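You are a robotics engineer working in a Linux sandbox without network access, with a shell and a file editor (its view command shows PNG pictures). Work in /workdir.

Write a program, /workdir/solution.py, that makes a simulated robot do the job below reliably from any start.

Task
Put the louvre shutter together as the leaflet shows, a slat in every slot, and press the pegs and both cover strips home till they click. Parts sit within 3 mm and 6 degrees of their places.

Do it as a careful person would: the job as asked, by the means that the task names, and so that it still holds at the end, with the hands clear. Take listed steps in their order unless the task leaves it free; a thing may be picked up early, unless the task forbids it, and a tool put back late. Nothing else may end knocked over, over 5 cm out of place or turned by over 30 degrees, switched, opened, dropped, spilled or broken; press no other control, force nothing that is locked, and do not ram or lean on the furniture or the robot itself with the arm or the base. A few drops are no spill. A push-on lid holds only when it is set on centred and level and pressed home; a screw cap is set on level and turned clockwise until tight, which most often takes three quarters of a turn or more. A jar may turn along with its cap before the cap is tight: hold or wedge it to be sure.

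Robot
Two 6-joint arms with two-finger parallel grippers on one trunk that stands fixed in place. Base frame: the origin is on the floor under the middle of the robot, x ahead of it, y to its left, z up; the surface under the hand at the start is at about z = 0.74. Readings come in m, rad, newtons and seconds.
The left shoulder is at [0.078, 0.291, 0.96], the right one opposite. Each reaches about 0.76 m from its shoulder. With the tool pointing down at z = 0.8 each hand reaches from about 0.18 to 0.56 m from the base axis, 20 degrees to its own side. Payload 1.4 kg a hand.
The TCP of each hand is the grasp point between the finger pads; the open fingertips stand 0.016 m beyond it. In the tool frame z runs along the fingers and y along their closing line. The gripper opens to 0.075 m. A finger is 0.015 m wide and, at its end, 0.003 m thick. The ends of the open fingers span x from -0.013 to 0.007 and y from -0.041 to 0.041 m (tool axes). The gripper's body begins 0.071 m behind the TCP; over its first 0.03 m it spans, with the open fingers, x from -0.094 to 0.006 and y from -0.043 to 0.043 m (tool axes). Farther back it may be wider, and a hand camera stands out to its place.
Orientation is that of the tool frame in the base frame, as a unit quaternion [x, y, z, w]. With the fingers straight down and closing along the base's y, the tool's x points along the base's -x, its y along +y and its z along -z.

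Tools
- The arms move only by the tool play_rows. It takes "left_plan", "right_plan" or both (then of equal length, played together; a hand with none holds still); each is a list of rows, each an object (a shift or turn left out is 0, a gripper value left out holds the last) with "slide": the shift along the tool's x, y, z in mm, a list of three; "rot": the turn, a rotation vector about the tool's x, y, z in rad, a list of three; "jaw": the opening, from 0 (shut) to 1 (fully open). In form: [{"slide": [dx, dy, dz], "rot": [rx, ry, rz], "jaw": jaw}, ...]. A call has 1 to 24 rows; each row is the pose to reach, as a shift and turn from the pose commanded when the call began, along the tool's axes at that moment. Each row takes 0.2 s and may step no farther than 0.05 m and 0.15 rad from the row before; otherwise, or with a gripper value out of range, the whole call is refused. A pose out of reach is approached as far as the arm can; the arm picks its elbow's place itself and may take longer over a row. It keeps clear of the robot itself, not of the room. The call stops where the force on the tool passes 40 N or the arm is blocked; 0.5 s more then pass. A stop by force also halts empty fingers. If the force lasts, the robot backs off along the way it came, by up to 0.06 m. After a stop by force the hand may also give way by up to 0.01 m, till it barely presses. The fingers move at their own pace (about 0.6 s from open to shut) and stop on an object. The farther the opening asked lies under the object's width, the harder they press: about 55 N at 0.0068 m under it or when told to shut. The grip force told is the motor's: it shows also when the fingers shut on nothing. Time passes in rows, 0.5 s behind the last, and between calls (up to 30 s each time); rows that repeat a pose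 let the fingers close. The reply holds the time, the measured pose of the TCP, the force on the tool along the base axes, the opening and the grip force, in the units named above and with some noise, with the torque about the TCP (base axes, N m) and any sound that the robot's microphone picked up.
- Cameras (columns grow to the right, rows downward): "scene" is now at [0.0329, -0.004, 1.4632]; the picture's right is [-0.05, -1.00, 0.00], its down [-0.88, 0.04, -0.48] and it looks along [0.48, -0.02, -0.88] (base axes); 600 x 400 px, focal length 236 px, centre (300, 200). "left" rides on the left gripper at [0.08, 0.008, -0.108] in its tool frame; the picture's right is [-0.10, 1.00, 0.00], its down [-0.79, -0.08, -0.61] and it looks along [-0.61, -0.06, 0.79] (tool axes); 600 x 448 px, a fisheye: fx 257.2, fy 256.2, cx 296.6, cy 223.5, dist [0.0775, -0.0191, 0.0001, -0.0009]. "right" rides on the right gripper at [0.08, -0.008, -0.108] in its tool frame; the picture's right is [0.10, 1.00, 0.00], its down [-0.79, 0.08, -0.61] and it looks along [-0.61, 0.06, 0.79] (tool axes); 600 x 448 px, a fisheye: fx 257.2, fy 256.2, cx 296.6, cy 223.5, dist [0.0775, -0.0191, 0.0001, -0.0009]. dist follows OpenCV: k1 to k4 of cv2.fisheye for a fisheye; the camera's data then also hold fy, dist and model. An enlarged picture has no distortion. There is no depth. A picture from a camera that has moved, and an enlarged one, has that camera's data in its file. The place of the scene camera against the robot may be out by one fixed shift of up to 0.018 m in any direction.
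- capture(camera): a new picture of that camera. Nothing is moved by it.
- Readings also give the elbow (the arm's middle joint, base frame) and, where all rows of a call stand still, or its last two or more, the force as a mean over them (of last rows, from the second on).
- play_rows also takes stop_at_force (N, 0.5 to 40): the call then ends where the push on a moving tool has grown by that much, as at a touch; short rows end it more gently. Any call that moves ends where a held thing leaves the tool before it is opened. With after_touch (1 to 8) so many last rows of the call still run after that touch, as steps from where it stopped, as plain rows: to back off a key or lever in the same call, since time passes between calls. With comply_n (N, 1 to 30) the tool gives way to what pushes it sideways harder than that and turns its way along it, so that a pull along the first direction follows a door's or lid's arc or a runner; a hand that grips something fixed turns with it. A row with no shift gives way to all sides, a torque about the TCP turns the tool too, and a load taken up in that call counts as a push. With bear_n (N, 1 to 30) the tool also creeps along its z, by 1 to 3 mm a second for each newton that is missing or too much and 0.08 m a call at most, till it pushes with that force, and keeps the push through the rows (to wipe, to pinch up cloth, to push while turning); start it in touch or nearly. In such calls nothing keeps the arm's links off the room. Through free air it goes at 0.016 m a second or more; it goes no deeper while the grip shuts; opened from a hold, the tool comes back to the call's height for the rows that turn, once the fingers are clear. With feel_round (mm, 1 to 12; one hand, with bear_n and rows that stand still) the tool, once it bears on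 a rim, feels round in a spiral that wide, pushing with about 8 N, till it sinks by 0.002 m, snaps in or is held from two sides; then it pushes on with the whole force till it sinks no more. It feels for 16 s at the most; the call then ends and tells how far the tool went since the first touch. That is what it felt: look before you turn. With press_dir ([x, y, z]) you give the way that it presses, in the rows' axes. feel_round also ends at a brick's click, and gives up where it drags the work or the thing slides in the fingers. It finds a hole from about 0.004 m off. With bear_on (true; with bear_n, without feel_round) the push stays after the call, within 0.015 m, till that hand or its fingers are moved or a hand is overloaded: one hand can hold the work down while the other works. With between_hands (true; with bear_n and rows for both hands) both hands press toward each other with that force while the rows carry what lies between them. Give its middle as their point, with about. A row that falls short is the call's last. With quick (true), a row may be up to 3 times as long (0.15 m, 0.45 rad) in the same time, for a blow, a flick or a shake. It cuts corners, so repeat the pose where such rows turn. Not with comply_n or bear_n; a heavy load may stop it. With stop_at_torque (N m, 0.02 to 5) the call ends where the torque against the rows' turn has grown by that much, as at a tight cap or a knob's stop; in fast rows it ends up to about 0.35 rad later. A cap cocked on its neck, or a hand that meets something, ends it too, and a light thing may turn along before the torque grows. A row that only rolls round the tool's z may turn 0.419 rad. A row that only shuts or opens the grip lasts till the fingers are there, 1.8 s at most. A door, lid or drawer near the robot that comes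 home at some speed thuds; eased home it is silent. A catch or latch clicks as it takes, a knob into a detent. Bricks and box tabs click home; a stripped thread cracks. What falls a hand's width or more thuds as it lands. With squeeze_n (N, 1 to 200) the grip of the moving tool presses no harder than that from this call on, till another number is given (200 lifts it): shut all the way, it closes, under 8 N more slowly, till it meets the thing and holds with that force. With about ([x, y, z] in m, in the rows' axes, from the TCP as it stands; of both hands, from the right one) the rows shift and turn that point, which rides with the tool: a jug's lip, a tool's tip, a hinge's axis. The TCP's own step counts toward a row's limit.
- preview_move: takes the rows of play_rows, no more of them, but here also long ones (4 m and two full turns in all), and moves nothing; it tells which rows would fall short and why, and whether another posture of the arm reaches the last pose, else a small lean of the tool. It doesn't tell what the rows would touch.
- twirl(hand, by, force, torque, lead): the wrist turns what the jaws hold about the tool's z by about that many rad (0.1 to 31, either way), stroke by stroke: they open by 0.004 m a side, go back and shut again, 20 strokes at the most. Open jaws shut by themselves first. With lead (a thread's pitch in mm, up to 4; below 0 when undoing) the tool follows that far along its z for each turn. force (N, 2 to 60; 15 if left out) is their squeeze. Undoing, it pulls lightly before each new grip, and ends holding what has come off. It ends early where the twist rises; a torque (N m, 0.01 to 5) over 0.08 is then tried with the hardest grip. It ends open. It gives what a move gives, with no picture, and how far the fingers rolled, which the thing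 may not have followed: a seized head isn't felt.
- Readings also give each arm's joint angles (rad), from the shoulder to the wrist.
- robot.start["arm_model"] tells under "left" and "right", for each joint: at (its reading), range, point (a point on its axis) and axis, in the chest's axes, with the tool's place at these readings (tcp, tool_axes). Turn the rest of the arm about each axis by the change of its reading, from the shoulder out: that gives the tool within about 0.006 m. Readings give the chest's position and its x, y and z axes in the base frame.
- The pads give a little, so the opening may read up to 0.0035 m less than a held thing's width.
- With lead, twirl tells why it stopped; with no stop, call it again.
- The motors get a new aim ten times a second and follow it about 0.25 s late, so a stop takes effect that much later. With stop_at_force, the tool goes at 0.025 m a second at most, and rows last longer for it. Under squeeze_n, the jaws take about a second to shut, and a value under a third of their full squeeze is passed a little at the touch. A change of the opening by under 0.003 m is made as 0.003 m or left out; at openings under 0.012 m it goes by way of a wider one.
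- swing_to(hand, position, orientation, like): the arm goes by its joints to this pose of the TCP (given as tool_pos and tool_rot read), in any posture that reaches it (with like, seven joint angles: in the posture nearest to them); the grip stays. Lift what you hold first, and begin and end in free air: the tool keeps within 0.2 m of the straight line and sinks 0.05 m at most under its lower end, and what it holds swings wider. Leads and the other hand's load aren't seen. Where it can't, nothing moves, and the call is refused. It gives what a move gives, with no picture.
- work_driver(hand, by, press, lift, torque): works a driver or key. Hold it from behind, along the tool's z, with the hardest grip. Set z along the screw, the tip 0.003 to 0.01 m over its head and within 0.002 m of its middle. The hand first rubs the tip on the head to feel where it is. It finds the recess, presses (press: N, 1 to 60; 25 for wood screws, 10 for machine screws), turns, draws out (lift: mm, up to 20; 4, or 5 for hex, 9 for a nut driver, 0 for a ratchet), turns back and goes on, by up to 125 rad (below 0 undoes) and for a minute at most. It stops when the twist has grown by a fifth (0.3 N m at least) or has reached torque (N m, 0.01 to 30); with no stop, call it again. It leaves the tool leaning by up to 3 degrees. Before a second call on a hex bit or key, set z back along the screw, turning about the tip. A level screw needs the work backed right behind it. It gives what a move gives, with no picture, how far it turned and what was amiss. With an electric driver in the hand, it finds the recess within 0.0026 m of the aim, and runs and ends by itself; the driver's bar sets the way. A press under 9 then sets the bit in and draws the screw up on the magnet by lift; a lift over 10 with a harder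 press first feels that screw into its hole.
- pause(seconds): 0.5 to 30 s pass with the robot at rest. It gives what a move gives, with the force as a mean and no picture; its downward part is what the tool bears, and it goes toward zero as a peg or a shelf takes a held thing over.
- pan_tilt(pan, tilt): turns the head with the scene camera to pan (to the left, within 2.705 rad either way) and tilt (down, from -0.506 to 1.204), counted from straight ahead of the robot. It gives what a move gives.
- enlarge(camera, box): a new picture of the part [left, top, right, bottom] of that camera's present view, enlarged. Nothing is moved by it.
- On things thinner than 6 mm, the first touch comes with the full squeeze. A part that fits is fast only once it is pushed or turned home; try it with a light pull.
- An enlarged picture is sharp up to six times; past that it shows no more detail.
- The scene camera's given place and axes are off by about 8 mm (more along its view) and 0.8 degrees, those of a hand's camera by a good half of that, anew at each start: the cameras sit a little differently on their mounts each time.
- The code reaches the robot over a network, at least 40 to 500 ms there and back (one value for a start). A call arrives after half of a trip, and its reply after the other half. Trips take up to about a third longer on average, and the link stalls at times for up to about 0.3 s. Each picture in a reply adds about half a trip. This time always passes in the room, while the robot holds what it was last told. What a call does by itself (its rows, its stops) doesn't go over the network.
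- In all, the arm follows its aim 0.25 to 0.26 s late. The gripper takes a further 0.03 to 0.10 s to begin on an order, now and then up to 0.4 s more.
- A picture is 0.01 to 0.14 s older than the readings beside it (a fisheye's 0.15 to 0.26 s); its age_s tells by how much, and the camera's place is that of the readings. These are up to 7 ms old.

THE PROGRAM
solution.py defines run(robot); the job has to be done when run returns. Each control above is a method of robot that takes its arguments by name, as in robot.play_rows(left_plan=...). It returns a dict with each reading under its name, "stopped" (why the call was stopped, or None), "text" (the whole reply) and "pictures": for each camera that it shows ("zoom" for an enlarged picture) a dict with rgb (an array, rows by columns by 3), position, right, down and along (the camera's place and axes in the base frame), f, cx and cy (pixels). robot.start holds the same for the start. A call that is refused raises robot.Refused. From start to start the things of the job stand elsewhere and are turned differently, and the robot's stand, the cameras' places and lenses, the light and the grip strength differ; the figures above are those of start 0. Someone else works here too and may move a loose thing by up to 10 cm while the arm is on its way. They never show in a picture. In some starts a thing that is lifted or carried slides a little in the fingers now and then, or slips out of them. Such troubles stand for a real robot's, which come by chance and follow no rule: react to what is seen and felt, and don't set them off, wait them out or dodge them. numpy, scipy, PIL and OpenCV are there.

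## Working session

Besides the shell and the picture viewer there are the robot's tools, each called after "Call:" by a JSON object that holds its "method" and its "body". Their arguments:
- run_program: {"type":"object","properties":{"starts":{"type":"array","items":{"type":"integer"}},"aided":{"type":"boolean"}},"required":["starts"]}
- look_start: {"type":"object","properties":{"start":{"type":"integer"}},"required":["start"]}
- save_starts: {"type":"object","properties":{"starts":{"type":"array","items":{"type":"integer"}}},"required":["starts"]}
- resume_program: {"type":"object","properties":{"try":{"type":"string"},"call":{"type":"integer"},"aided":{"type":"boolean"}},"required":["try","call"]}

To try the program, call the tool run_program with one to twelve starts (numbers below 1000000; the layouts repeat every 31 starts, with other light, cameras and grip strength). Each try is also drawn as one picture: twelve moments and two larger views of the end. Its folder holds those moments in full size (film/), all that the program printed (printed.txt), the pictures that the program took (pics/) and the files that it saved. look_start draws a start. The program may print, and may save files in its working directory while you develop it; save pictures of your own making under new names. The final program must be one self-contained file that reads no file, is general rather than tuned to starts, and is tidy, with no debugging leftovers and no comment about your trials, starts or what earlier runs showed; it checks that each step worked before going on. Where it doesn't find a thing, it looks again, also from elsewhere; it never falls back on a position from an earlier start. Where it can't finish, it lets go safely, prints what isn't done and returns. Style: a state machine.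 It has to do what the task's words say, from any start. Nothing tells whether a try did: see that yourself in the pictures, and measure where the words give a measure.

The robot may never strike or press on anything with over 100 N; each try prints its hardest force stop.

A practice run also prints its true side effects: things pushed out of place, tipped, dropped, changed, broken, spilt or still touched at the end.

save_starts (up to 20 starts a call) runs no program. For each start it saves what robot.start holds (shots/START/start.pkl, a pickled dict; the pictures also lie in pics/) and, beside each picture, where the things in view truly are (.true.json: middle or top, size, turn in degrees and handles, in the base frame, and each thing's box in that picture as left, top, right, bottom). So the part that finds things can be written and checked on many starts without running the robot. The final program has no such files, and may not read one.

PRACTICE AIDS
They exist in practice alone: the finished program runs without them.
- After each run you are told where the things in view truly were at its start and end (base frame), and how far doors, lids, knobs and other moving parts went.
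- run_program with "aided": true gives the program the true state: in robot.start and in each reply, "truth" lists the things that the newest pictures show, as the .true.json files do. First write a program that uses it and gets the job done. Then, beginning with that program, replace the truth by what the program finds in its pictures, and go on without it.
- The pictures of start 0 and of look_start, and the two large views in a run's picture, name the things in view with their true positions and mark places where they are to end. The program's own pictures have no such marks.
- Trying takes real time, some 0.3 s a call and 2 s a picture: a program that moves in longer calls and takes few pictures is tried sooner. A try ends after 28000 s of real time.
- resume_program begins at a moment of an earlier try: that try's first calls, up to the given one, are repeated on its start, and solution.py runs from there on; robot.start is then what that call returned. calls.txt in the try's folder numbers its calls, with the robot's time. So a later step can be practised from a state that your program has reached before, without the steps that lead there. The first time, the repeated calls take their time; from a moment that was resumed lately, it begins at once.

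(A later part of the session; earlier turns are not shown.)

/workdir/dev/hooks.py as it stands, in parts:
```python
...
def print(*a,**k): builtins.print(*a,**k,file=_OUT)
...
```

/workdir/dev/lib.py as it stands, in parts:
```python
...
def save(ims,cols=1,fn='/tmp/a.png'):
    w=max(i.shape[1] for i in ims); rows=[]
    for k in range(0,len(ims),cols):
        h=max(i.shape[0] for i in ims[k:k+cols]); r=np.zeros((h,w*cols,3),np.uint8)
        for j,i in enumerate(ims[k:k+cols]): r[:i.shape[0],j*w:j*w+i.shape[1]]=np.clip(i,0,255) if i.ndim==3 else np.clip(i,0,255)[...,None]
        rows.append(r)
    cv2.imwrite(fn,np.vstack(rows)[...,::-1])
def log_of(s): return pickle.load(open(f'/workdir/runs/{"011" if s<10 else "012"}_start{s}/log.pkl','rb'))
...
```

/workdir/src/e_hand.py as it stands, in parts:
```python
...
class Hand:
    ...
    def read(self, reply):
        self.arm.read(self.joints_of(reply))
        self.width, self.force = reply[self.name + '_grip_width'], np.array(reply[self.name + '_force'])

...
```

```bash
cd /workdir && cat src/e_hand.py src/f_cell.py src/g_survey.py
```

```text
# ---------------------------------------------------------------- the hands

def tool_down(yaw, position, pitch=0.0):
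    """Fingers down, the camera toward the robot at yaw 0; a pitch above 0 lifts the camera."""
    return flat(*position, yaw) @ DOWN @ turn(y=pitch)


def moved(T, vector):
    return shift(*vector) @ T


class Hand:
    """An arm with its gripper and camera; it takes true poses and works against its joints' friction."""
    FINGERS, PALM, LINKS = {s: finger_shape(s) for s in (-1, 1)}, palm_shape(), link_shapes()
    FRICTION = np.array([2.0, 4.0, 1.5, 1.5, 2.5, 2.5]) * MM
    MOST_YIELD = 0.185

    def __init__(self, cell, name):
        self.cell, self.name, self.side = cell, name, SIDE[name]
        start = cell.robot.start
        self.aim = self.joints_of(start)
        self.arm = ArmModel(cell.belief, self.side, self.aim.copy())
        self.mount = inv(forward(self.side, self.aim)) @ camera_pose(start['pictures'][name])
        self.camera = Body(cell.belief, self.mount, np.array([5, 5, 5, 8, 8, 8]) * MM, self.arm)
        self.lag, self.held, self.calibrated = np.zeros(6), None, False
        self.rest = inverse(self.side, tool_down(0, (0.19, 0.3 * self.side, 1.0), -0.15))
        self.rest[0] = 0.0 if name == 'left' else -1.0
        self.read(start)

    def joints_of(self, reply):
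        """The joint readings, refined by the finer reading of the tool's place."""
        q = np.delete(reply[self.name + '_joint angles'], 2)
        links = chain(self.side, q)
        J = joint_twists(self.side, links, links[-1][:3, 3])[:3]
        return q + J.T @ np.linalg.solve(J @ J.T + 0.01 * np.eye(3), reply[self.name + '_tool_pos'] - links[-1][:3, 3])

    def read(self, reply):
        self.arm.read(self.joints_of(reply))
        self.width, self.force = reply[self.name + '_grip_width'], np.array(reply[self.name + '_force'])

    def tool(self):
        return self.arm.world()

    def solids(self):
        """Shapes and poses of everything on this arm that can hide something."""
        T = self.tool()
        return ([(shape, T @ shift(y=s * self.width / 2)) for s, shape in self.FINGERS.items()]
                + [(self.PALM, T)] + [(shape, self.arm.links[i]) for i, shape in self.LINKS.items()])

    def spheres(self, T, q, opening):
        """Centres (N, spheres, 3) and radii of spheres round the hand and the arm, for N poses."""
        local = SPHERES[:, :3] + np.multiply.outer(np.broadcast_to(opening, len(T)), np.outer(SPHERES[:, 4], EY) / 2)
        hand = local @ T[:, :3, :3].transpose(0, 2, 1) + T[:, None, :3, 3]
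        q = q + self.arm.bias(self.arm.load)
        out = np.stack([np.cos(q[:, 0]), -self.side * np.sin(q[:, 0]), 0 * q[:, 0]], -1)
        upper, fore = (out * np.sin(a)[:, None] + EZ * np.cos(a)[:, None]
                       for a in (q[:, 1], q[:, 1] + q[:, 2] - FOREARM_BEND))
        elbow = arm_base(self.side) + 0.02 * out + UPPER_ARM * upper
        arm = np.stack([elbow - 0.09 * upper] + [elbow + FOREARM * fore * k / 3 for k in range(4)], 1)
        return np.concatenate([hand, apply(self.arm.seat(), arm)], 1), np.r_[SPHERES[:, 3], [0.062] * 5]

    def play(self, aims, jaw=None, step=35 * MM, hold=1, **options):
        """Runs the motors' aim through joint angles; tells whether it got through unstopped."""
        path = []
        for a, b in zip([self.aim] + list(aims), aims):
            for count in itertools.count(1):
                part = [a + (b - a) * i / count for i in range(count + 1)]
                poses = [forward(self.side, q) for q in part]
                moves = np.array([twist(A, B) for A, B in zip(poses, poses[1:])])
                if norm(moves[:, :3]).max() <= step and norm(moves[:, 3:]).max() <= min(0.14, 5 * step):
                    break
            path += part[1:]
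        path += path[-1:] * hold
        for first in range(0, len(path), 24):
            part, origin = path[first:first + 24], forward(self.side, self.aim)
            moves = [twist(origin, forward(self.side, q)) for q in part]
            rows = [{'slide': (d[:3] / MM).tolist(), 'rot': d[3:].tolist()} for d in moves]
            if jaw is not None:
                rows[0]['jaw'] = float(np.clip(jaw / OPENING, 0, 1))
            reply = self.cell.call('play_rows', **{self.name + '_plan': rows}, **options)
            self.aim = part[-1]
            if reply['stopped']:
                self.aim = self.arm.q.copy()
                return False
        return True

    def aim_for(self, goal, last):
        return goal + self.lag + self.FRICTION * np.tanh((goal - last) / 0.0015)

    def go(self, goals, free=True, **how):
        """Goes through joint readings; in free air it learns how far the joints stay behind."""
        if not self.play([self.aim_for(goal, last) for goal, last in zip(goals, [self.arm.q] + goals)], **how):
            raise Setback(f'the {self.name} hand was stopped on its way')
        if free:
            self.lag = np.clip(self.lag + 0.5 * (goals[-1] - self.arm.q), -0.05, 0.05)

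    def line(self, T, pace=10 * MM, **how):
        """Goes straight to a pose."""
        d = twist(self.tool(), T)
        count = int(np.ceil(max(norm(d[:3]) / pace, norm(d[3:]) / min(0.12, 10 * pace), 1)))
        self.go([self.arm.joints_for(between(self.tool(), T, (i + 1) / count)) for i in range(count)], **how)

    def settle(self, T, within):
        """Corrects in free air till the tool is that near to a pose, or three times."""
        for _ in range(3):
            d = twist(self.tool(), T)
            if max(norm(d[:3]), 0.06 * norm(d[3:])) > within:
                self.line(T, 4 * MM)

    def push(self, T, force, pace=8 * MM):
        """Aims so far beyond a pose that the soft joints push with that force when held there."""
        give = force @ joint_twists(self.side, self.arm.links, self.tool()[:3, 3])[:3] / STIFFNESS
        give *= self.MOST_YIELD / max(np.abs(give).max(), self.MOST_YIELD)
        return self.play([self.arm.joints_for(T) + self.lag + give], step=pace)

    def grip(self, opening, squeeze=200):
        return self.play([self.aim], jaw=opening, hold=2, squeeze_n=squeeze)


# ---------------------------------------------------------------- the robot and what it sees

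class Part(Body):
    """A part of the kit or a stand; `seat` is its place in the shutter once it has been put there."""

    def __init__(self, belief, name, shape, grasps=None):
        super().__init__(belief, np.eye(4), np.zeros(6), None, shape, name)
        self.grasps, self.found, self.seat, self.origin = grasps, False, None, None

    def place(self, parent, T, sigma):
        """Sets its pose in the room, and lets it ride on a parent from now on."""
        self.put(parent, T if parent is None else inv(parent.world()) @ T, sigma)


class Seat:
    """A place in the shutter: a pose on a host stile, the way in, and how far the part goes along it."""

    def __init__(self, name, host, local, way, depth):
        self.name, self.host, self.local, self.way, self.depth = name, host, local, np.array(way), depth * MM
        self.part, self.done = None, False


class Kit:
    """The parts, the stands that they come in, and the seats in the order of the leaflet."""

    def __init__(self, belief):
        def parts(count, name, shape, grasps, *details):
            grasps = grasps(shape, *details)
            return [Part(belief, name, shape, grasps) for _ in range(count)]

        places = (0, -30, 30, -60, 60, -90, 90, -120, 120)
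        self.stiles = [parts(1, 'stile', stile_shape(side), bar_grasps, places, False)[0] for side in (1, -1)]
        self.rails = parts(2, 'rail', rail_shape(), bar_grasps, (0, -20, 20, -40, 40), True)
        self.pegs = parts(4, 'peg', peg_shape(), peg_grasps)
        self.slats = parts(9, 'slat', slat_shape(), slat_grasps)
        self.strips = parts(2, 'strip', strip_shape(), strip_grasps)
        self.holder = Part(belief, 'peg holder', stand_shape((66, 20, 11), solid=True))
        self.rack = Part(belief, 'slat rack', stand_shape((52, 160, 12)))
        self.trestle = Part(belief, 'strip rack', stand_shape((56, 46, 8)))
        self.bars = self.stiles + self.rails
        self.parts = self.bars + self.pegs + self.slats + self.strips + [self.holder, self.rack, self.trestle]
        first, second = self.stiles
        across, slant = turn(z=np.pi / 2), turn(y=SLOT_SLANT)
        self.seats = [Seat('stile', first, np.eye(4), -EZ, 0)]
        self.seats += [Seat('rail', first, shift(x, -STILE_Y) @ across, EY, 26) for x in (RAIL_X, -RAIL_X)]
        self.seats += [Seat('stile', first, shift(y=-2 * STILE_Y), EY, 26)]
        self.seats += [Seat('peg', stile, shift(x, side * (PEG_Y - STILE_Y), 4.5 * MM), -EZ, 32)
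                       for x in (RAIL_X, -RAIL_X) for stile, side in ((first, 1), (second, -1))]
        self.seats += [Seat('slat', first, shift(x, -STILE_Y, 16 * MM) @ slant @ shift(z=-19.33 * MM) @ across,
                            -slant[:3, 2], 38) for x in SLOT_X]
        self.seats += [Seat('strip', stile, shift(0, side * (PIN_Y - STILE_Y), 21 * MM), -EZ, 10)
                       for stile, side in ((first, 1), (second, -1))]
        self.frame_seats = self.seats[:4]

    def planned(self, seat):
        """A seat's pose on the first stile, in a true frame."""
        return seat.local if seat.host is self.stiles[0] else self.seats[3].local @ seat.local

    def suiting(self, seat):
        if seat.name == 'stile':
            return [self.stiles[seat is not self.seats[0]]]
        return [part for part in self.parts if part.name == seat.name]

    def layout(self, *without):
        return {part: part.world() for part in self.parts if part.found and part not in without}


class Cell:
    """The link to the robot, with the belief about its arms, its cameras and the parts."""

    def __init__(self, robot):
        self.robot, self.belief, self.clicks = robot, Belief(), 0
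        self.left, self.right = self.hands = [Hand(self, name) for name in SIDE]
        self.kit = Kit(self.belief)
        self.head = self.overview = None

    def other(self, hand):
        return self.left if hand is self.right else self.right

    def call(self, control, **arguments):
        reply = getattr(self.robot, control)(**arguments)
        self.clicks += reply['text'].count('click')
        for hand in self.hands:
            hand.read(reply)
        return reply

    def picture(self, camera, box=None):
        if box is None:
            return self.robot.capture(camera=camera)['pictures'][camera]
        return self.robot.enlarge(camera=camera, box=[int(v) for v in box])['pictures']['zoom']

    def hand_view(self, hand, box=None):
        picture = self.picture(hand.name, box)
        q = inverse(hand.side, camera_pose(picture) @ inv(hand.mount))
        if np.abs(q - hand.arm.q).max() < 0.02:
            hand.arm.read(q)
        return View(picture, hand.camera)

    def scene_view(self, points=None):
        """The whole scene picture, or one enlarged round some points."""
        if points is None:
            picture = self.picture('scene')
            if self.head is None:
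                mount = Body(self.belief, flat(*picture['position'], 0), np.array([0, 0, 12, 14, 14, 0]) * MM)
                self.head = Body(self.belief, inv(mount.T) @ camera_pose(picture), np.zeros(6), mount)
            self.overview = View(picture, self.head)
            return self.overview
        pixels, size = self.overview.project(points), self.overview.size
        span = size * np.clip((np.ptp(pixels, axis=0) / size).max(), 1 / 6, 1)
        low = np.clip((pixels.min(0) + pixels.max(0) - span) / 2, 0, size - span)
        return View(self.picture('scene', np.r_[low, low + span]), self.head)

    def fit(self, view, body):
        others = [(part.shape, T, -0.3 * MM, body.name != 'slat' and part.shape.colour @ body.shape.colour > 0)
                  for part, T in self.kit.layout(body).items()]
        for hand in self.hands:
            own = view.camera is hand.camera
            others += [(shape, T, 0.7 * MM if own else 6 * MM, False) for shape, T in hand.solids()]
        return Fit(view, body, others).solve()

    def see(self, view, body, least=0.55):
        """Looks for a body near where it is believed to be; tells whether it is there."""
        fit = self.fit(view, body)
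        if fit.score >= least:
            fit.accept()
        return fit.score >= least

    def find_fingers(self, hand):
        """Finds how the hand's camera sits, from the outline of the open fingers."""
        jaws = Body(self.belief, np.eye(4), np.zeros(6), hand.arm, open_jaws_shape())
        fit = Fit(self.hand_view(hand, (170, 140, 430, 320)), jaws, []).solve()
        if fit.score > 0.4:
            fit.accept()
        return fit.score > 0.4


# ---------------------------------------------------------------- the survey with the scene camera

SLAT_PITCH, PEG_PITCH, STRIP_PITCH = 33 * MM, 32 * MM, 57 * MM
BAR_Z = TABLE + 16 * MM
ROUGH = on_plane(4 * MM, 0.03)


class Survey:
    """Confirms the parts that are known and searches the bench for the others."""

    def __init__(self, cell):
        self.cell, self.kit = cell, cell.kit
        overview = cell.scene_view()
        self.tiles = [cell.scene_view([(x, y, BAR_Z) for x in (0.2, 0.86) for y in span])
                      for span in ((-0.1, 0.52), (-0.64, -0.02))]
        self.views = self.tiles + [overview]
        self.confirm()
        self.find_stiles()
        self.find_rails()
        self.find_slats()
        self.find_pegs()
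        self.find_strips()
        self.bench = Bench(self.views, [apply(T, block(part.shape.half)) for part, T in self.kit.layout().items()])

    def view_of(self, part):
        points = apply(part.world(), block(part.shape.half))
        return max(self.tiles, key=lambda view: view.shows(view.project(points)).mean())

    def fit(self, part):
        return self.cell.fit(self.view_of(part), part)

    def confirm(self):
        for part in self.kit.parts:
            if part.found and part.shape.pieces:
                part.found = self.cell.see(self.view_of(part), part, 0.5)

    def free_bars(self, z, colour, length, width, count, **more):
        """Poses of likely rectangles in the top view that are not part of a bar that is known."""
        known = [(T, part.shape.half) for part, T in self.kit.layout().items() if part in self.kit.bars]
        return [flat(x, y, z, yaw) for _, x, y, yaw in find_bars(top_view(self.views, z), colour, length, width,
                                                                count, **more)
                if all(box_distance(np.array([x, y, BAR_Z]), T, half) > 0 for T, half in known)]

    def best_of(self, part, poses, least):
        """Puts a part at the pose that fits the picture best."""
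        fits = []
        for T in poses:
            part.place(None, T, ROUGH)
            fits.append((self.fit(part).score, T))
        score, T = max(fits, key=lambda fit: fit[0], default=(0, part.world()))
        part.place(None, T, ROUGH)
        part.found = score > least and self.cell.see(self.view_of(part), part, least)
        return part.found

    def end_notch(self, view, T, side):
        """How much more the top is marked at the last slot's notch than at the other end."""
        patch = np.array([(x, -side * y, 16) for x in np.linspace(-3, 3, 5) for y in (12, 14, 16)]) * MM
        marks = []
        for x in (SLOT_X[-1], -SLOT_X[-1]):
            notch, face = (sample(view.rgb[..., 1], view.project(apply(T, patch + (x, side * y, 0)))[None])
                           for y in (0, 20 * MM))
            marks.append(np.abs(notch / np.median(face) - 1).mean())
        return marks[0] - marks[1]

    def find_stiles(self):
        """The two stiles are mirror images; they differ in the end at which the last slot comes out."""
        missing = [stile for stile in self.kit.stiles if not stile.found]
        for T in self.free_bars(BAR_Z + 16 * MM, LIGHT_ON_DARK, 0.31, 0.036, 5) if missing else ():
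            probe, side = missing[0], 1 if missing[0] is self.kit.stiles[0] else -1
            if self.best_of(probe, [T @ shift(z=-16 * MM) @ flip for flip in (np.eye(4), HALF_TURN)], 0.55):
                view = self.cell.scene_view(apply(probe.world(), block(probe.shape.half * 1.1)))
                self.cell.see(view, probe)
                if self.end_notch(view, probe.world(), side) < 0:
                    probe.found = False
                    if len(missing) == 1 or not self.best_of(missing[1], [probe.world() @ HALF_TURN], 0.55):
                        continue
                missing = [stile for stile in missing if not stile.found]
            if not missing:
                break

    def find_rails(self):
        missing = [rail for rail in self.kit.rails if not rail.found]
        poses = self.free_bars(BAR_Z + 16 * MM, LIGHT_ON_DARK, 0.12, 0.036, 14) if missing else []
        for rail in missing:
            if self.best_of(rail, [T @ shift(z=-16 * MM) for T in poses], 0.6):
                poses = [T for T in poses if norm((T - rail.world())[:2, 3]) > 30 * MM]

    def fill_stand(self, stand, parts, places, poses, sigma, least):
        """Finds a stand among likely poses by the parts in it."""
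        def score(T):
            stand.place(None, T, on_plane(2.5 * MM, 0.015))
            for part, place in zip(parts, places):
                part.put(stand, place, sigma)
                part.found = True
            return np.mean([self.fit(part).score for part in parts])

        best = max(poses, key=score, default=None)
        stand.found = best is not None and score(best) > least
        if stand.found and stand.shape.pieces:
            self.cell.see(self.view_of(stand), stand)
        for part in parts:
            part.found = stand.found and self.cell.see(self.view_of(part), part, least - 0.1)

    def find_slats(self):
        slats, rack = self.kit.slats, self.kit.rack
        if not rack.found:
            offsets = SLAT_PITCH * np.arange(-4, 5)
            poses = self.free_bars(TABLE + 44 * MM, (0, 1, 0), 0.134, 0.006, 3, row=offsets)
            self.fill_stand(rack, slats, [shift(0, y, 16 * MM) for y in offsets],
                            [T @ shift(z=-32 * MM) for T in poses], np.array([1.5, 0.5, 0.2, 20, 2, 8]) * MM, 0.45)

    def find_pegs(self):
        pegs, holder = self.kit.pegs, self.kit.holder
        if not holder.found:
            poses = self.free_bars(TABLE + 22 * MM, holder.shape.colour, 0.132, 0.04, 12)
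            self.fill_stand(holder, pegs, [shift(PEG_PITCH * (k - 1.5), 0, 14.5 * MM) for k in range(4)],
                            [T @ shift(z=-11 * MM) for T in poses], np.array([0.2, 0.2, 0.3, 10, 10, 0]) * MM, 0.4)

    def find_strips(self):
        strips, trestle = self.kit.strips, self.kit.trestle
        if not trestle.found:
            offsets = STRIP_PITCH * np.array([-0.5, 0.5])
            poses = self.free_bars(TABLE + 26 * MM, LIGHT_ON_DARK, 0.236, 0.026, 3, row=offsets)
            self.fill_stand(trestle, strips, [shift(0, y, 13 * MM) for y in offsets],
                            [T @ shift(z=-18 * MM) for T in poses], np.array([1.5, 1.5, 1, 2, 2, 10]) * MM, 0.5)
```

```bash
cd /workdir && cat dev/hooks.py dev/lib.py dev/t11.py dev/e7.py dev/lay2.py; ls start0 start0/pics shots | head -60
```

```text
# ======== dev hooks
import pickle, time
np.set_printoptions(precision=4, suppress=True, linewidth=170)
LOG=[]; CALLS=[]; NCALL=[0]
def _clean(r): return {k:v for k,v in r.items() if k not in('pictures','arm_model')}
_call=Cell.call
def call(self,control,**a):
    r=_call(self,control,**a); NCALL[0]+=1
    CALLS.append(dict(n=NCALL[0],control=control,a=a,r=_clean(r),q={h:H.arm.q.copy() for h,H in self.hands.items()}))
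    if r['stopped']: print(f"[{NCALL[0]}] STOP {r['stopped'][:150]}")
    return r
Cell.call=call
_picture=Cell.picture
def picture(self,camera,box=None):
    p=_picture(self,camera,box); NCALL[0]+=1
    LOG.append(dict(n=NCALL[0],tag=str(NCALL[0]),cam=camera,box=box,pic=p,r=CALLS[-1]['r'] if CALLS else None)); return p
Cell.picture=picture
def dump():
    pickle.dump(LOG,open('log.pkl','wb')); pickle.dump(CALLS,open('calls.pkl','wb'))
import sys,types,builtins,traceback
_OUT=open('out.txt','w',buffering=1)
def print(*a,**k): builtins.print(*a,**k,file=_OUT)
def _alias():
    m=types.ModuleType('<run_path>'); m.__dict__.update(globals()); sys.modules['<run_path>']=m
def save_state(c,name='state'):
    _alias(); r=c.robot; c.robot=None; pickle.dump((c,NCALL[0]),open(f'{name}_{NCALL[0]}.pkl','wb')); c.robot=r
def load_state(robot,fn):
    _alias(); c,NCALL[0]=pickle.load(open(fn,'rb')); c.robot=robot; return c
import glob,pickle,sys,time,json
for _f in sorted(glob.glob('/workdir/src/*.py')): exec(compile(open(_f).read(),_f,'exec'))
np.set_printoptions(precision=4,suppress=True,linewidth=170)
def save(ims,cols=1,fn='/tmp/a.png'):
    w=max(i.shape[1] for i in ims); rows=[]
    for k in range(0,len(ims),cols):
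        h=max(i.shape[0] for i in ims[k:k+cols]); r=np.zeros((h,w*cols,3),np.uint8)
        for j,i in enumerate(ims[k:k+cols]): r[:i.shape[0],j*w:j*w+i.shape[1]]=np.clip(i,0,255) if i.ndim==3 else np.clip(i,0,255)[...,None]
        rows.append(r)
    cv2.imwrite(fn,np.vstack(rows)[...,::-1])
def log_of(s): return pickle.load(open(f'/workdir/runs/{"011" if s<10 else "012"}_start{s}/log.pkl','rb'))
def draw_fit(im,f,sc=1,col=(0,255,0)):
    if len(f.edges)<1: return im
    px,n,J=f.project(f.offset); w,s=f.measure(px,n,3)
    for u,a,b in zip(px,w,s): cv2.circle(im,tuple(np.round((u+.5)*sc-.5).astype(int).tolist()),1 if sc>1 else 0,col if b>0 and abs(a)<1 else (255,0,0),-1)
    return im
def rectify(v,T,ax,lim,res,at=0):
    a=np.arange(lim[0],lim[1],res); b=np.arange(lim[2],lim[3],res)[::-1]
    X=np.full((len(b),len(a),3),float(at)); X[...,ax[0]]=a[None]; X[...,ax[1]]=b[:,None]
    u=v.project(apply(T,X)); im=cv2.remap(v.rgb,u[...,0].astype(np.float32),u[...,1].astype(np.float32),cv2.INTER_CUBIC)
    return np.clip(im,0,255).astype(np.uint8),a,b
def grid(im,a,b,step=.005):
    im=im.copy()
    for x in np.arange(np.ceil(a.min()/step),a.max()/step):
        i=int(np.argmin(abs(a-x*step))); im[::4,i]=(0,255,255) if x%2==0 else (0,120,255)
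        if x%2==0: cv2.putText(im,f'{x*step*1000:.0f}',(i+1,10),0,.35,(255,255,255))
    for y in np.arange(np.ceil(b.min()/step),b.max()/step):
        i=int(np.argmin(abs(b-y*step))); im[i,::4]=(0,255,255) if y%2==0 else (0,120,255)
        if y%2==0: cv2.putText(im,f'{y*step*1000:.0f}',(1,i-1),0,.35,(255,255,255))
    return im
import types
def load_state(fn):
    m=types.ModuleType('<run_path>'); m.__dict__.update(globals()); sys.modules['<run_path>']=m
    return pickle.load(open(fn,'rb'))[0]
def log_at(run): return {l['n']:l for l in pickle.load(open(f'/workdir/runs/{run}/log.pkl','rb'))}
exec(open('/workdir/dev/lib.py').read())
class R: pass
def fake(s):
    L=log_of(s); r=R(); r.start=pickle.load(open(f'/workdir/shots/{s}/start.pkl','rb')); c=Cell(r); n=[0]
    for h in c.hands: h.read(L[0]['r'])
    def pic(cam,box=None):
        n[0]+=1
        if n[0]<=3: return L[n[0]-1]['pic']
        return L[1 if (box[0]+box[2])/2<(L[1]['box'][2]+L[2]['box'][0])/2 else 2]['pic']
    c.picture=pic; return L,c
if __name__=='__main__':
  for s in map(int,sys.argv[1:]):
    t=time.time(); L,c=fake(s); sv=Survey(c); k=c.kit
    tr=[t for l in L[:3] for t in l['truth']]; T=np.array([t['centre'] for t in tr]); o=[]
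    for p in k.parts:
        if not p.found: o.append('-'+p.name); continue
        if p in k.bars or p is k.slats[4] or p is k.pegs[1]:
            j=norm(T-p.world()[:3,3]).argmin(); o.append(f"{p.name[:2]}{norm(T[j]-p.world()[:3,3])*1e3:.0f}"+(f"/{np.degrees(wrap(yaw_of(p.world())-np.radians(tr[j]['yaw']))):.0f}" if p.name=='stile' else ''))
    print(s,*o,np.round(k.trestle.T[:2,3],2),f'{time.time()-t:.0f}s',flush=True)
    c.picture=None; c.robot=None; c.overview=None
    m=types.ModuleType('<run_path>'); pickle.dump((c,sv.bench),open(f'/tmp/surv{s}.pkl','wb'))
def park(c):
    h=c.left; A=forward(1,h.aim); P=tool_down(0,(.18,.3,1.0),-.15)
    h.play([inverse(1,between(A,P,t)) for t in np.linspace(.1,1,10)])
    h=c.right; q=inverse(-1,tool_down(0,(.2,-.3,1.02),-.15)); q[0]=-1.0; h.play([q])
def survey(c):
    c.call('pan_tilt',pan=-.08,tilt=1.0); c.call('pause',seconds=.5); c.scene_view()
    V=[c.scene_view([[x,y,.76] for x in (.2,.86) for y in ys]) for ys in ((-.1,.52),(-.64,-.02))]
    def best(b): return max(V,key=lambda v:v.shows(v.project(apply(b.world(),b.shape.vertices))).mean())
    im=top_view(V+[c.overview],.772)
    for name,shapes,l,n in (('rail',[rail_shape()],.12,2),('stile',[stile_shape(1),stile_shape(-1)],.31,2)):
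        for m,x,y,yaw in find_bars(im,LIGHT_ON_DARK,l,.036,n):
            b=Body(c.belief,flat(x,y,.756,yaw),on_plane(.004,.03),shape=shapes[0],name=name); res=[]
            for k,sh in enumerate(shapes):
                for fl in range(len(shapes)):
                    b.shape=sh; b.T=flat(x,y,.756,yaw+np.pi*fl); f=c.fit(best(b),b); res.append((f.score,k,b.T,f))
            res.sort(key=lambda r:-r[0]); sc,k,b.T,f=res[0]; b.shape=shapes[k]; b.kind=k; print(name,k,round(sc,2),b.T[:2,3],round(np.degrees(yaw_of(b.T))))
            if sc>.35: f.accept(); c.parts.append(b)
    m,x,y,yaw=find_bars(top_view(V,.784),(0,1,0),.134,.006,1,.033*np.arange(-4,5))[0]
    yaw=wrap(yaw-np.pi) if np.sin(yaw)>0 else yaw
    c.rack=Body(c.belief,flat(x,y,.768,yaw),on_plane(.003,.02)); sh=slat_shape()
    c.slats=[Body(c.belief,shift(y=.033*k),np.array([1.5,.5,.2,20,2,8])*MM,c.rack,sh,'slat') for k in range(-4,5)]; c.parts+=c.slats
    print('slats',[c.see(V[0],b,.3) for b in c.slats])
    im=top_view(V,.765); im[GRID[...,1]<y+.07]=0; c.strips=[]
    for m,x,y,yaw in find_bars(im,LIGHT_ON_DARK,.23,.024,2):
        b=Body(c.belief,flat(x,y,.761,wrap(2*yaw)/2),np.array([4,4,1,2,2,30])*MM,shape=strip_shape(),name='strip'); c.parts.append(b); c.strips.append(b); print('strip',m,x,y,c.see(V[0],b))
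    m,x,y,yaw=find_bars(top_view(V,.762),(1,-1,0),.132,.04,1)[0]
    c.holder=Body(c.belief,flat(x,y,.751,yaw),on_plane(.003,.03),shape=holder_shape(),name='holder'); c.parts.append(c.holder); print('holder',x,y,c.see(V[1],c.holder))
    sh=peg_shape(); c.pegs=[Body(c.belief,shift(x=.032*k-.048,z=.0145),np.array([.3,.3,.3,15,15,0])*MM,c.holder,sh,'peg') for k in range(4)]; c.parts+=c.pegs
def swing(h,T,**k):
    a=h.arm.q; b=h.arm.joints_for(T); h.play([b+h.lag],hold=2,**k); h.lag+=.7*(b-h.arm.q)
def look(c,h,parts=None,box=None,pr=True):
    v=c.hand_view(h,box); P=parts or c.parts
    F=sorted([c.fit(v,b) for b in P],key=lambda f:-f.score*np.sqrt(f.count)); o=[]
    for f in F:
        if f.count<15: continue
        f=c.fit(v,f.body); o.append(f'{f.body.name}:{f.score:.2f}/{f.count}/{norm(f.offset[:3])*1e3:.1f}')
        if f.score>.45: f.accept()
    if pr: print(NCALL[0],' '.join(o))
    return v
def err(h,T): 
    d=twist(T,h.tool()); return np.round(d*1e3,1)

def say(h,tag=''):
    r=CALLS[-1]['r']; print(NCALL[0],tag,'tcp',np.round(h.tool()[:3,3]*1e3,1),'F',r[h.name+'_force'],'w',h.width,h.grip_force,r['stopped'] or '', [l for l in r['text'].splitlines() if 'ound' in l or 'click' in l or 'thud' in l])
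def grasp(c,h,b,G,opening,parts=None,up=.04,squeeze=200):
    swing(h,shift(z=up+.03)@b.world()@G,jaw=OPENING); h.line(shift(z=up)@b.world()@G,hold=2); look(c,h,parts)
    h.line(shift(z=.02)@b.world()@G,jaw=opening,hold=2); h.settle(shift(z=.02)@b.world()@G,.001,2); h.line(b.world()@G,.004); print('err',err(h,b.world()@G))
    h.grip(0,squeeze_n=squeeze); say(h,'gripped'); print('err',err(h,b.world()@G))
    b.put(h.arm,inv(h.tool())@b.world(),np.array([1.5,1.5,1.5,30,30,30])*MM); h.held=b
def release(c,h,opening):
    b=h.held; b.put(None,b.world(),np.array([2,2,1,10,10,20])*MM); h.held=None; h.grip(opening)

def truth(name='stile'):
    for l in LOG[-1:]: print('truth',[(t['centre'],t['yaw'],t['tilt']) for t in CALLS[-1]['r'].get('truth',[]) if name in t['name']])
def begin(robot):
    c=Cell(robot); park(c); survey(c)
    for h in (c.left,c.right): h.home=h.aim.copy(); c.find_fingers(h)
    h=c.left; swing(h,tool_down(0,(.42,.05,.88))); look(c,h,c.parts[:4]); h.play([h.home])
    h=c.right; swing(h,tool_down(0,(.42,-.15,.88))); look(c,h,c.parts[:4])
    c.rails=c.parts[:2]; c.A,c.B=sorted(c.parts[2:4],key=lambda b:b.kind); save_state(c)
    return c
exec(open('/workdir/dev/lib.py').read())
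for s in range(20):
    L=log_of(s); th={}
    for l in L:
        for t in l.get('truth',[]): th[(t['name'],tuple(t['centre']))]=t
    st=pickle.load(open(f'/workdir/shots/{s}/start.pkl','rb'))
    for c in ('scene','left','right'):
        for t in json.load(open(f'shots/{s}/pics/000_{c}.true.json'))['things']: th[(t['name'],tuple(t['centre']))]=t
    by={}
    for (n,c),t in th.items(): by.setdefault(n.split()[-1],[]).append(t)
    out=f'{s}:'
    for n in sorted(by):
        l=by[n]
        if n in('slat','peg'):
            l.sort(key=lambda t:t['centre']); out+=f" {n}x{len(l)} {l[0]['centre'][0]:.2f},{l[0]['centre'][1]:.2f}..{l[-1]['centre'][0]:.2f},{l[-1]['centre'][1]:.2f};"
        else:
            for t in l: out+=f" {n} {t['centre'][0]:.2f},{t['centre'][1]:.2f}@{t['yaw']:.0f};"
    print(out)
shots:
0
1
10
11
12
13
14
15
16
17
18
19
2
3
4
5
6
7
8
9

start0:
pics

start0/pics:
000_left.json
000_left.png
000_right.json
000_right.png
000_scene.json
000_scene.png
```

View /workdir/start0/pics/000_scene.png

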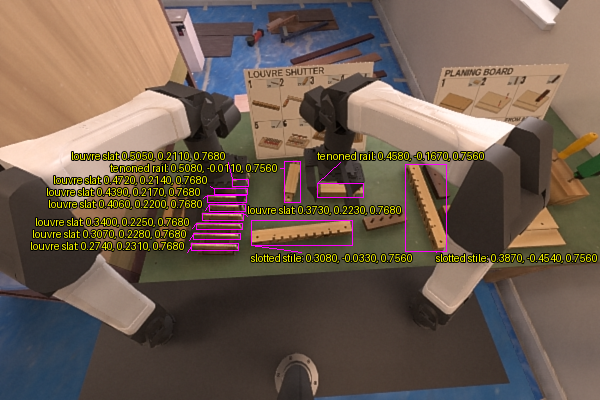

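```bash
cd /workdir && python3 dev/lay2.py; ls runs/021_start12 runs/023_start12 runs/023_start12/pics | head -60; ls /tmp/*.png | head -50; cat runs/023_start12/calls.txt | head -20
```

```text
0: pegx3 0.33,-0.26..0.34,-0.32; rail 0.46,-0.17@-4; rail 0.51,-0.01@78; slatx9 0.27,0.23..0.54,0.21; stile 0.31,-0.03@-86; stile 0.39,-0.45@1;
1: pegx3 0.40,-0.35..0.44,-0.29; rail 0.42,-0.05@-130; rail 0.57,-0.31@-61; slatx9 0.32,0.20..0.58,0.18; stile 0.65,-0.06@90; stile 0.51,-0.45@-3;
2: pegx3 0.27,-0.17..0.28,-0.24; rail 0.45,-0.05@13; rail 0.34,-0.09@1; slatx9 0.34,0.24..0.61,0.25; stile 0.57,-0.03@102; stile 0.51,-0.29@-179;
3: pegx3 0.45,-0.19..0.48,-0.24; rail 0.52,-0.04@162; rail 0.63,-0.09@12; slatx9 0.38,0.27..0.64,0.28; stile 0.48,0.12@167; stile 0.53,-0.37@3; strip 0.46,0.44@3;
4: pegx3 0.41,-0.28..0.43,-0.22; rail 0.63,-0.23@-89; rail 0.59,-0.30@91; slatx9 0.37,0.24..0.63,0.23; stile 0.52,0.07@-160; stile 0.50,-0.08@4;
5: pegx3 0.38,-0.27..0.38,-0.21; rail 0.51,-0.19@-82; rail 0.57,-0.26@-91; slatx9 0.38,0.23..0.64,0.26; stile 0.53,-0.03@-22; stile 0.65,-0.34@-8;
6: pegx3 0.25,-0.19..0.26,-0.26; rail 0.43,-0.18@-19; rail 0.43,-0.32@-89; slatx9 0.26,0.19..0.52,0.20; stile 0.53,-0.13@-86; stile 0.47,-0.41@-11;
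7: pegx3 0.34,-0.38..0.35,-0.32; rail 0.46,-0.27@-177; rail 0.58,-0.13@18; slatx9 0.34,0.15..0.60,0.17; stile 0.32,-0.09@91; stile 0.57,-0.47@4;
8: pegx3 0.27,-0.28..0.29,-0.34; rail 0.41,-0.14@-147; rail 0.56,-0.32@64; slatx9 0.30,0.20..0.57,0.21; stile 0.57,-0.05@-98; stile 0.47,-0.46@-2;
9: pegx3 0.41,-0.29..0.42,-0.36; rail 0.57,-0.44@86; rail 0.47,-0.02@83; slatx9 0.39,0.22..0.65,0.23; stile 0.63,-0.05@95; stile 0.64,-0.31@-162;
10: pegx3 0.43,-0.25..0.45,-0.19; rail 0.44,-0.09@-81; rail 0.64,-0.12@-151; slatx9 0.44,0.28..0.71,0.27; stile 0.52,0.06@18; stile 0.52,-0.37@12;
11: pegx3 0.31,-0.19..0.31,-0.25; rail 0.46,-0.05@-137; rail 0.51,-0.45@85; slatx9 0.35,0.19..0.61,0.22; stile 0.60,-0.07@-84; stile 0.49,-0.39@-1;
12: pegx3 0.39,-0.18..0.40,-0.25; rail 0.48,-0.05@130; rail 0.57,-0.20@123; slatx9 0.36,0.21..0.62,0.23; stile 0.70,-0.01@-89; stile 0.66,-0.35@-5;
13: pegx3 0.33,-0.19..0.34,-0.25; rail 0.65,-0.09@-180; rail 0.42,-0.08@172; slatx9 0.38,0.18..0.65,0.15; stile 0.55,-0.09@-92; stile 0.55,-0.47@166;
14: pegx3 0.39,-0.26..0.41,-0.20; rail 0.40,-0.06@-180; rail 0.51,-0.03@163; slatx9 0.39,0.17..0.65,0.16; stile 0.63,-0.09@-95; stile 0.69,-0.45@154;
15: pegx3 0.38,-0.20..0.39,-0.26; rail 0.47,-0.06@-95; rail 0.51,-0.21@-147; slatx9 0.43,0.19..0.69,0.23; stile 0.63,-0.07@-85; stile 0.56,-0.41@-8;
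16: pegx3 0.42,-0.34..0.45,-0.40; rail 0.41,-0.19@11; rail 0.50,-0.08@6; slatx9 0.41,0.15..0.68,0.14; stile 0.65,-0.20@-88; stile 0.51,-0.48@0; strip 0.54,0.34@-7;
17: pegx3 0.25,-0.25..0.26,-0.31; rail 0.44,-0.08@79; rail 0.39,-0.26@144; slatx9 0.26,0.18..0.52,0.15; stile 0.40,0.03@-180; stile 0.49,-0.43@-12;
18: pegx3 0.45,-0.16..0.45,-0.23; rail 0.45,0.08@88; rail 0.69,-0.24@-99; slatx9 0.41,0.19..0.67,0.26; stile 0.53,-0.05@-20; stile 0.50,-0.35@0;
19: pegx3 0.27,-0.26..0.29,-0.33; rail 0.54,0.02@38; rail 0.45,-0.26@-64; slatx9 0.32,0.20..0.58,0.22; stile 0.34,-0.04@-61; stile 0.50,-0.38@12;
runs/021_start12:
calls.pkl
calls.txt
film
film.png
log.pkl
out.txt
pics
printed.txt
solution.py

runs/023_start12:
calls.pkl
calls.txt
film
film.png
log.pkl
out.txt
pics
printed.txt
solution.py

runs/023_start12/pics:
019_right.json
019_right.png
022_right.json
022_right.png
038_right.json
038_right.png
054_right.json
054_right.png
070_right.json
070_right.png
/tmp/a.png
/tmp/b.png
/tmp/c.png
1 2.9 s play_rows
2 7.0 s play_rows
3 8.2 s pan_tilt
4 9.4 s pause
5 9.5 s capture
6 9.7 s enlarge
7 9.8 s enlarge
8 33.8 s enlarge
9 34.3 s enlarge
10 38.5 s play_rows
11 38.6 s capture
12 44.0 s play_rows
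13 48.9 s play_rows
14 49.0 s capture
15 50.7 s play_rows
16 52.5 s play_rows
17 52.6 s capture
18 56.1 s play_rows
19 57.2 s play_rows
20 58.2 s play_rows
```

```bash
cd /workdir && cat > /tmp/v.py <<'E'
exec(open('/workdir/dev/lib.py').read())
L=log_of(3)
for l in L: print(l['tag'] if 'tag' in l else '', l.get('cam'), l.get('box'), l['pic']['rgb'].shape)
save([L[1]['pic']['rgb'],L[2]['pic']['rgb']],1)
E
python3 /tmp/v.py
```

```text
scene scene None (400, 600, 3)
tile scene [ 99.8029 126.4374 329.959  308.4472] (400, 600, 3)
tile scene [287.6651 119.6257 516.0765 292.0882] (400, 600, 3)
park left None (448, 600, 3)
fingers left [170, 150, 430, 330] (600, 600, 3)
look left None (448, 600, 3)
look left None (448, 600, 3)
park right None (448, 600, 3)
fingers right [170, 150, 430, 330] (600, 600, 3)
look right None (448, 600, 3)
look right None (448, 600, 3)
```

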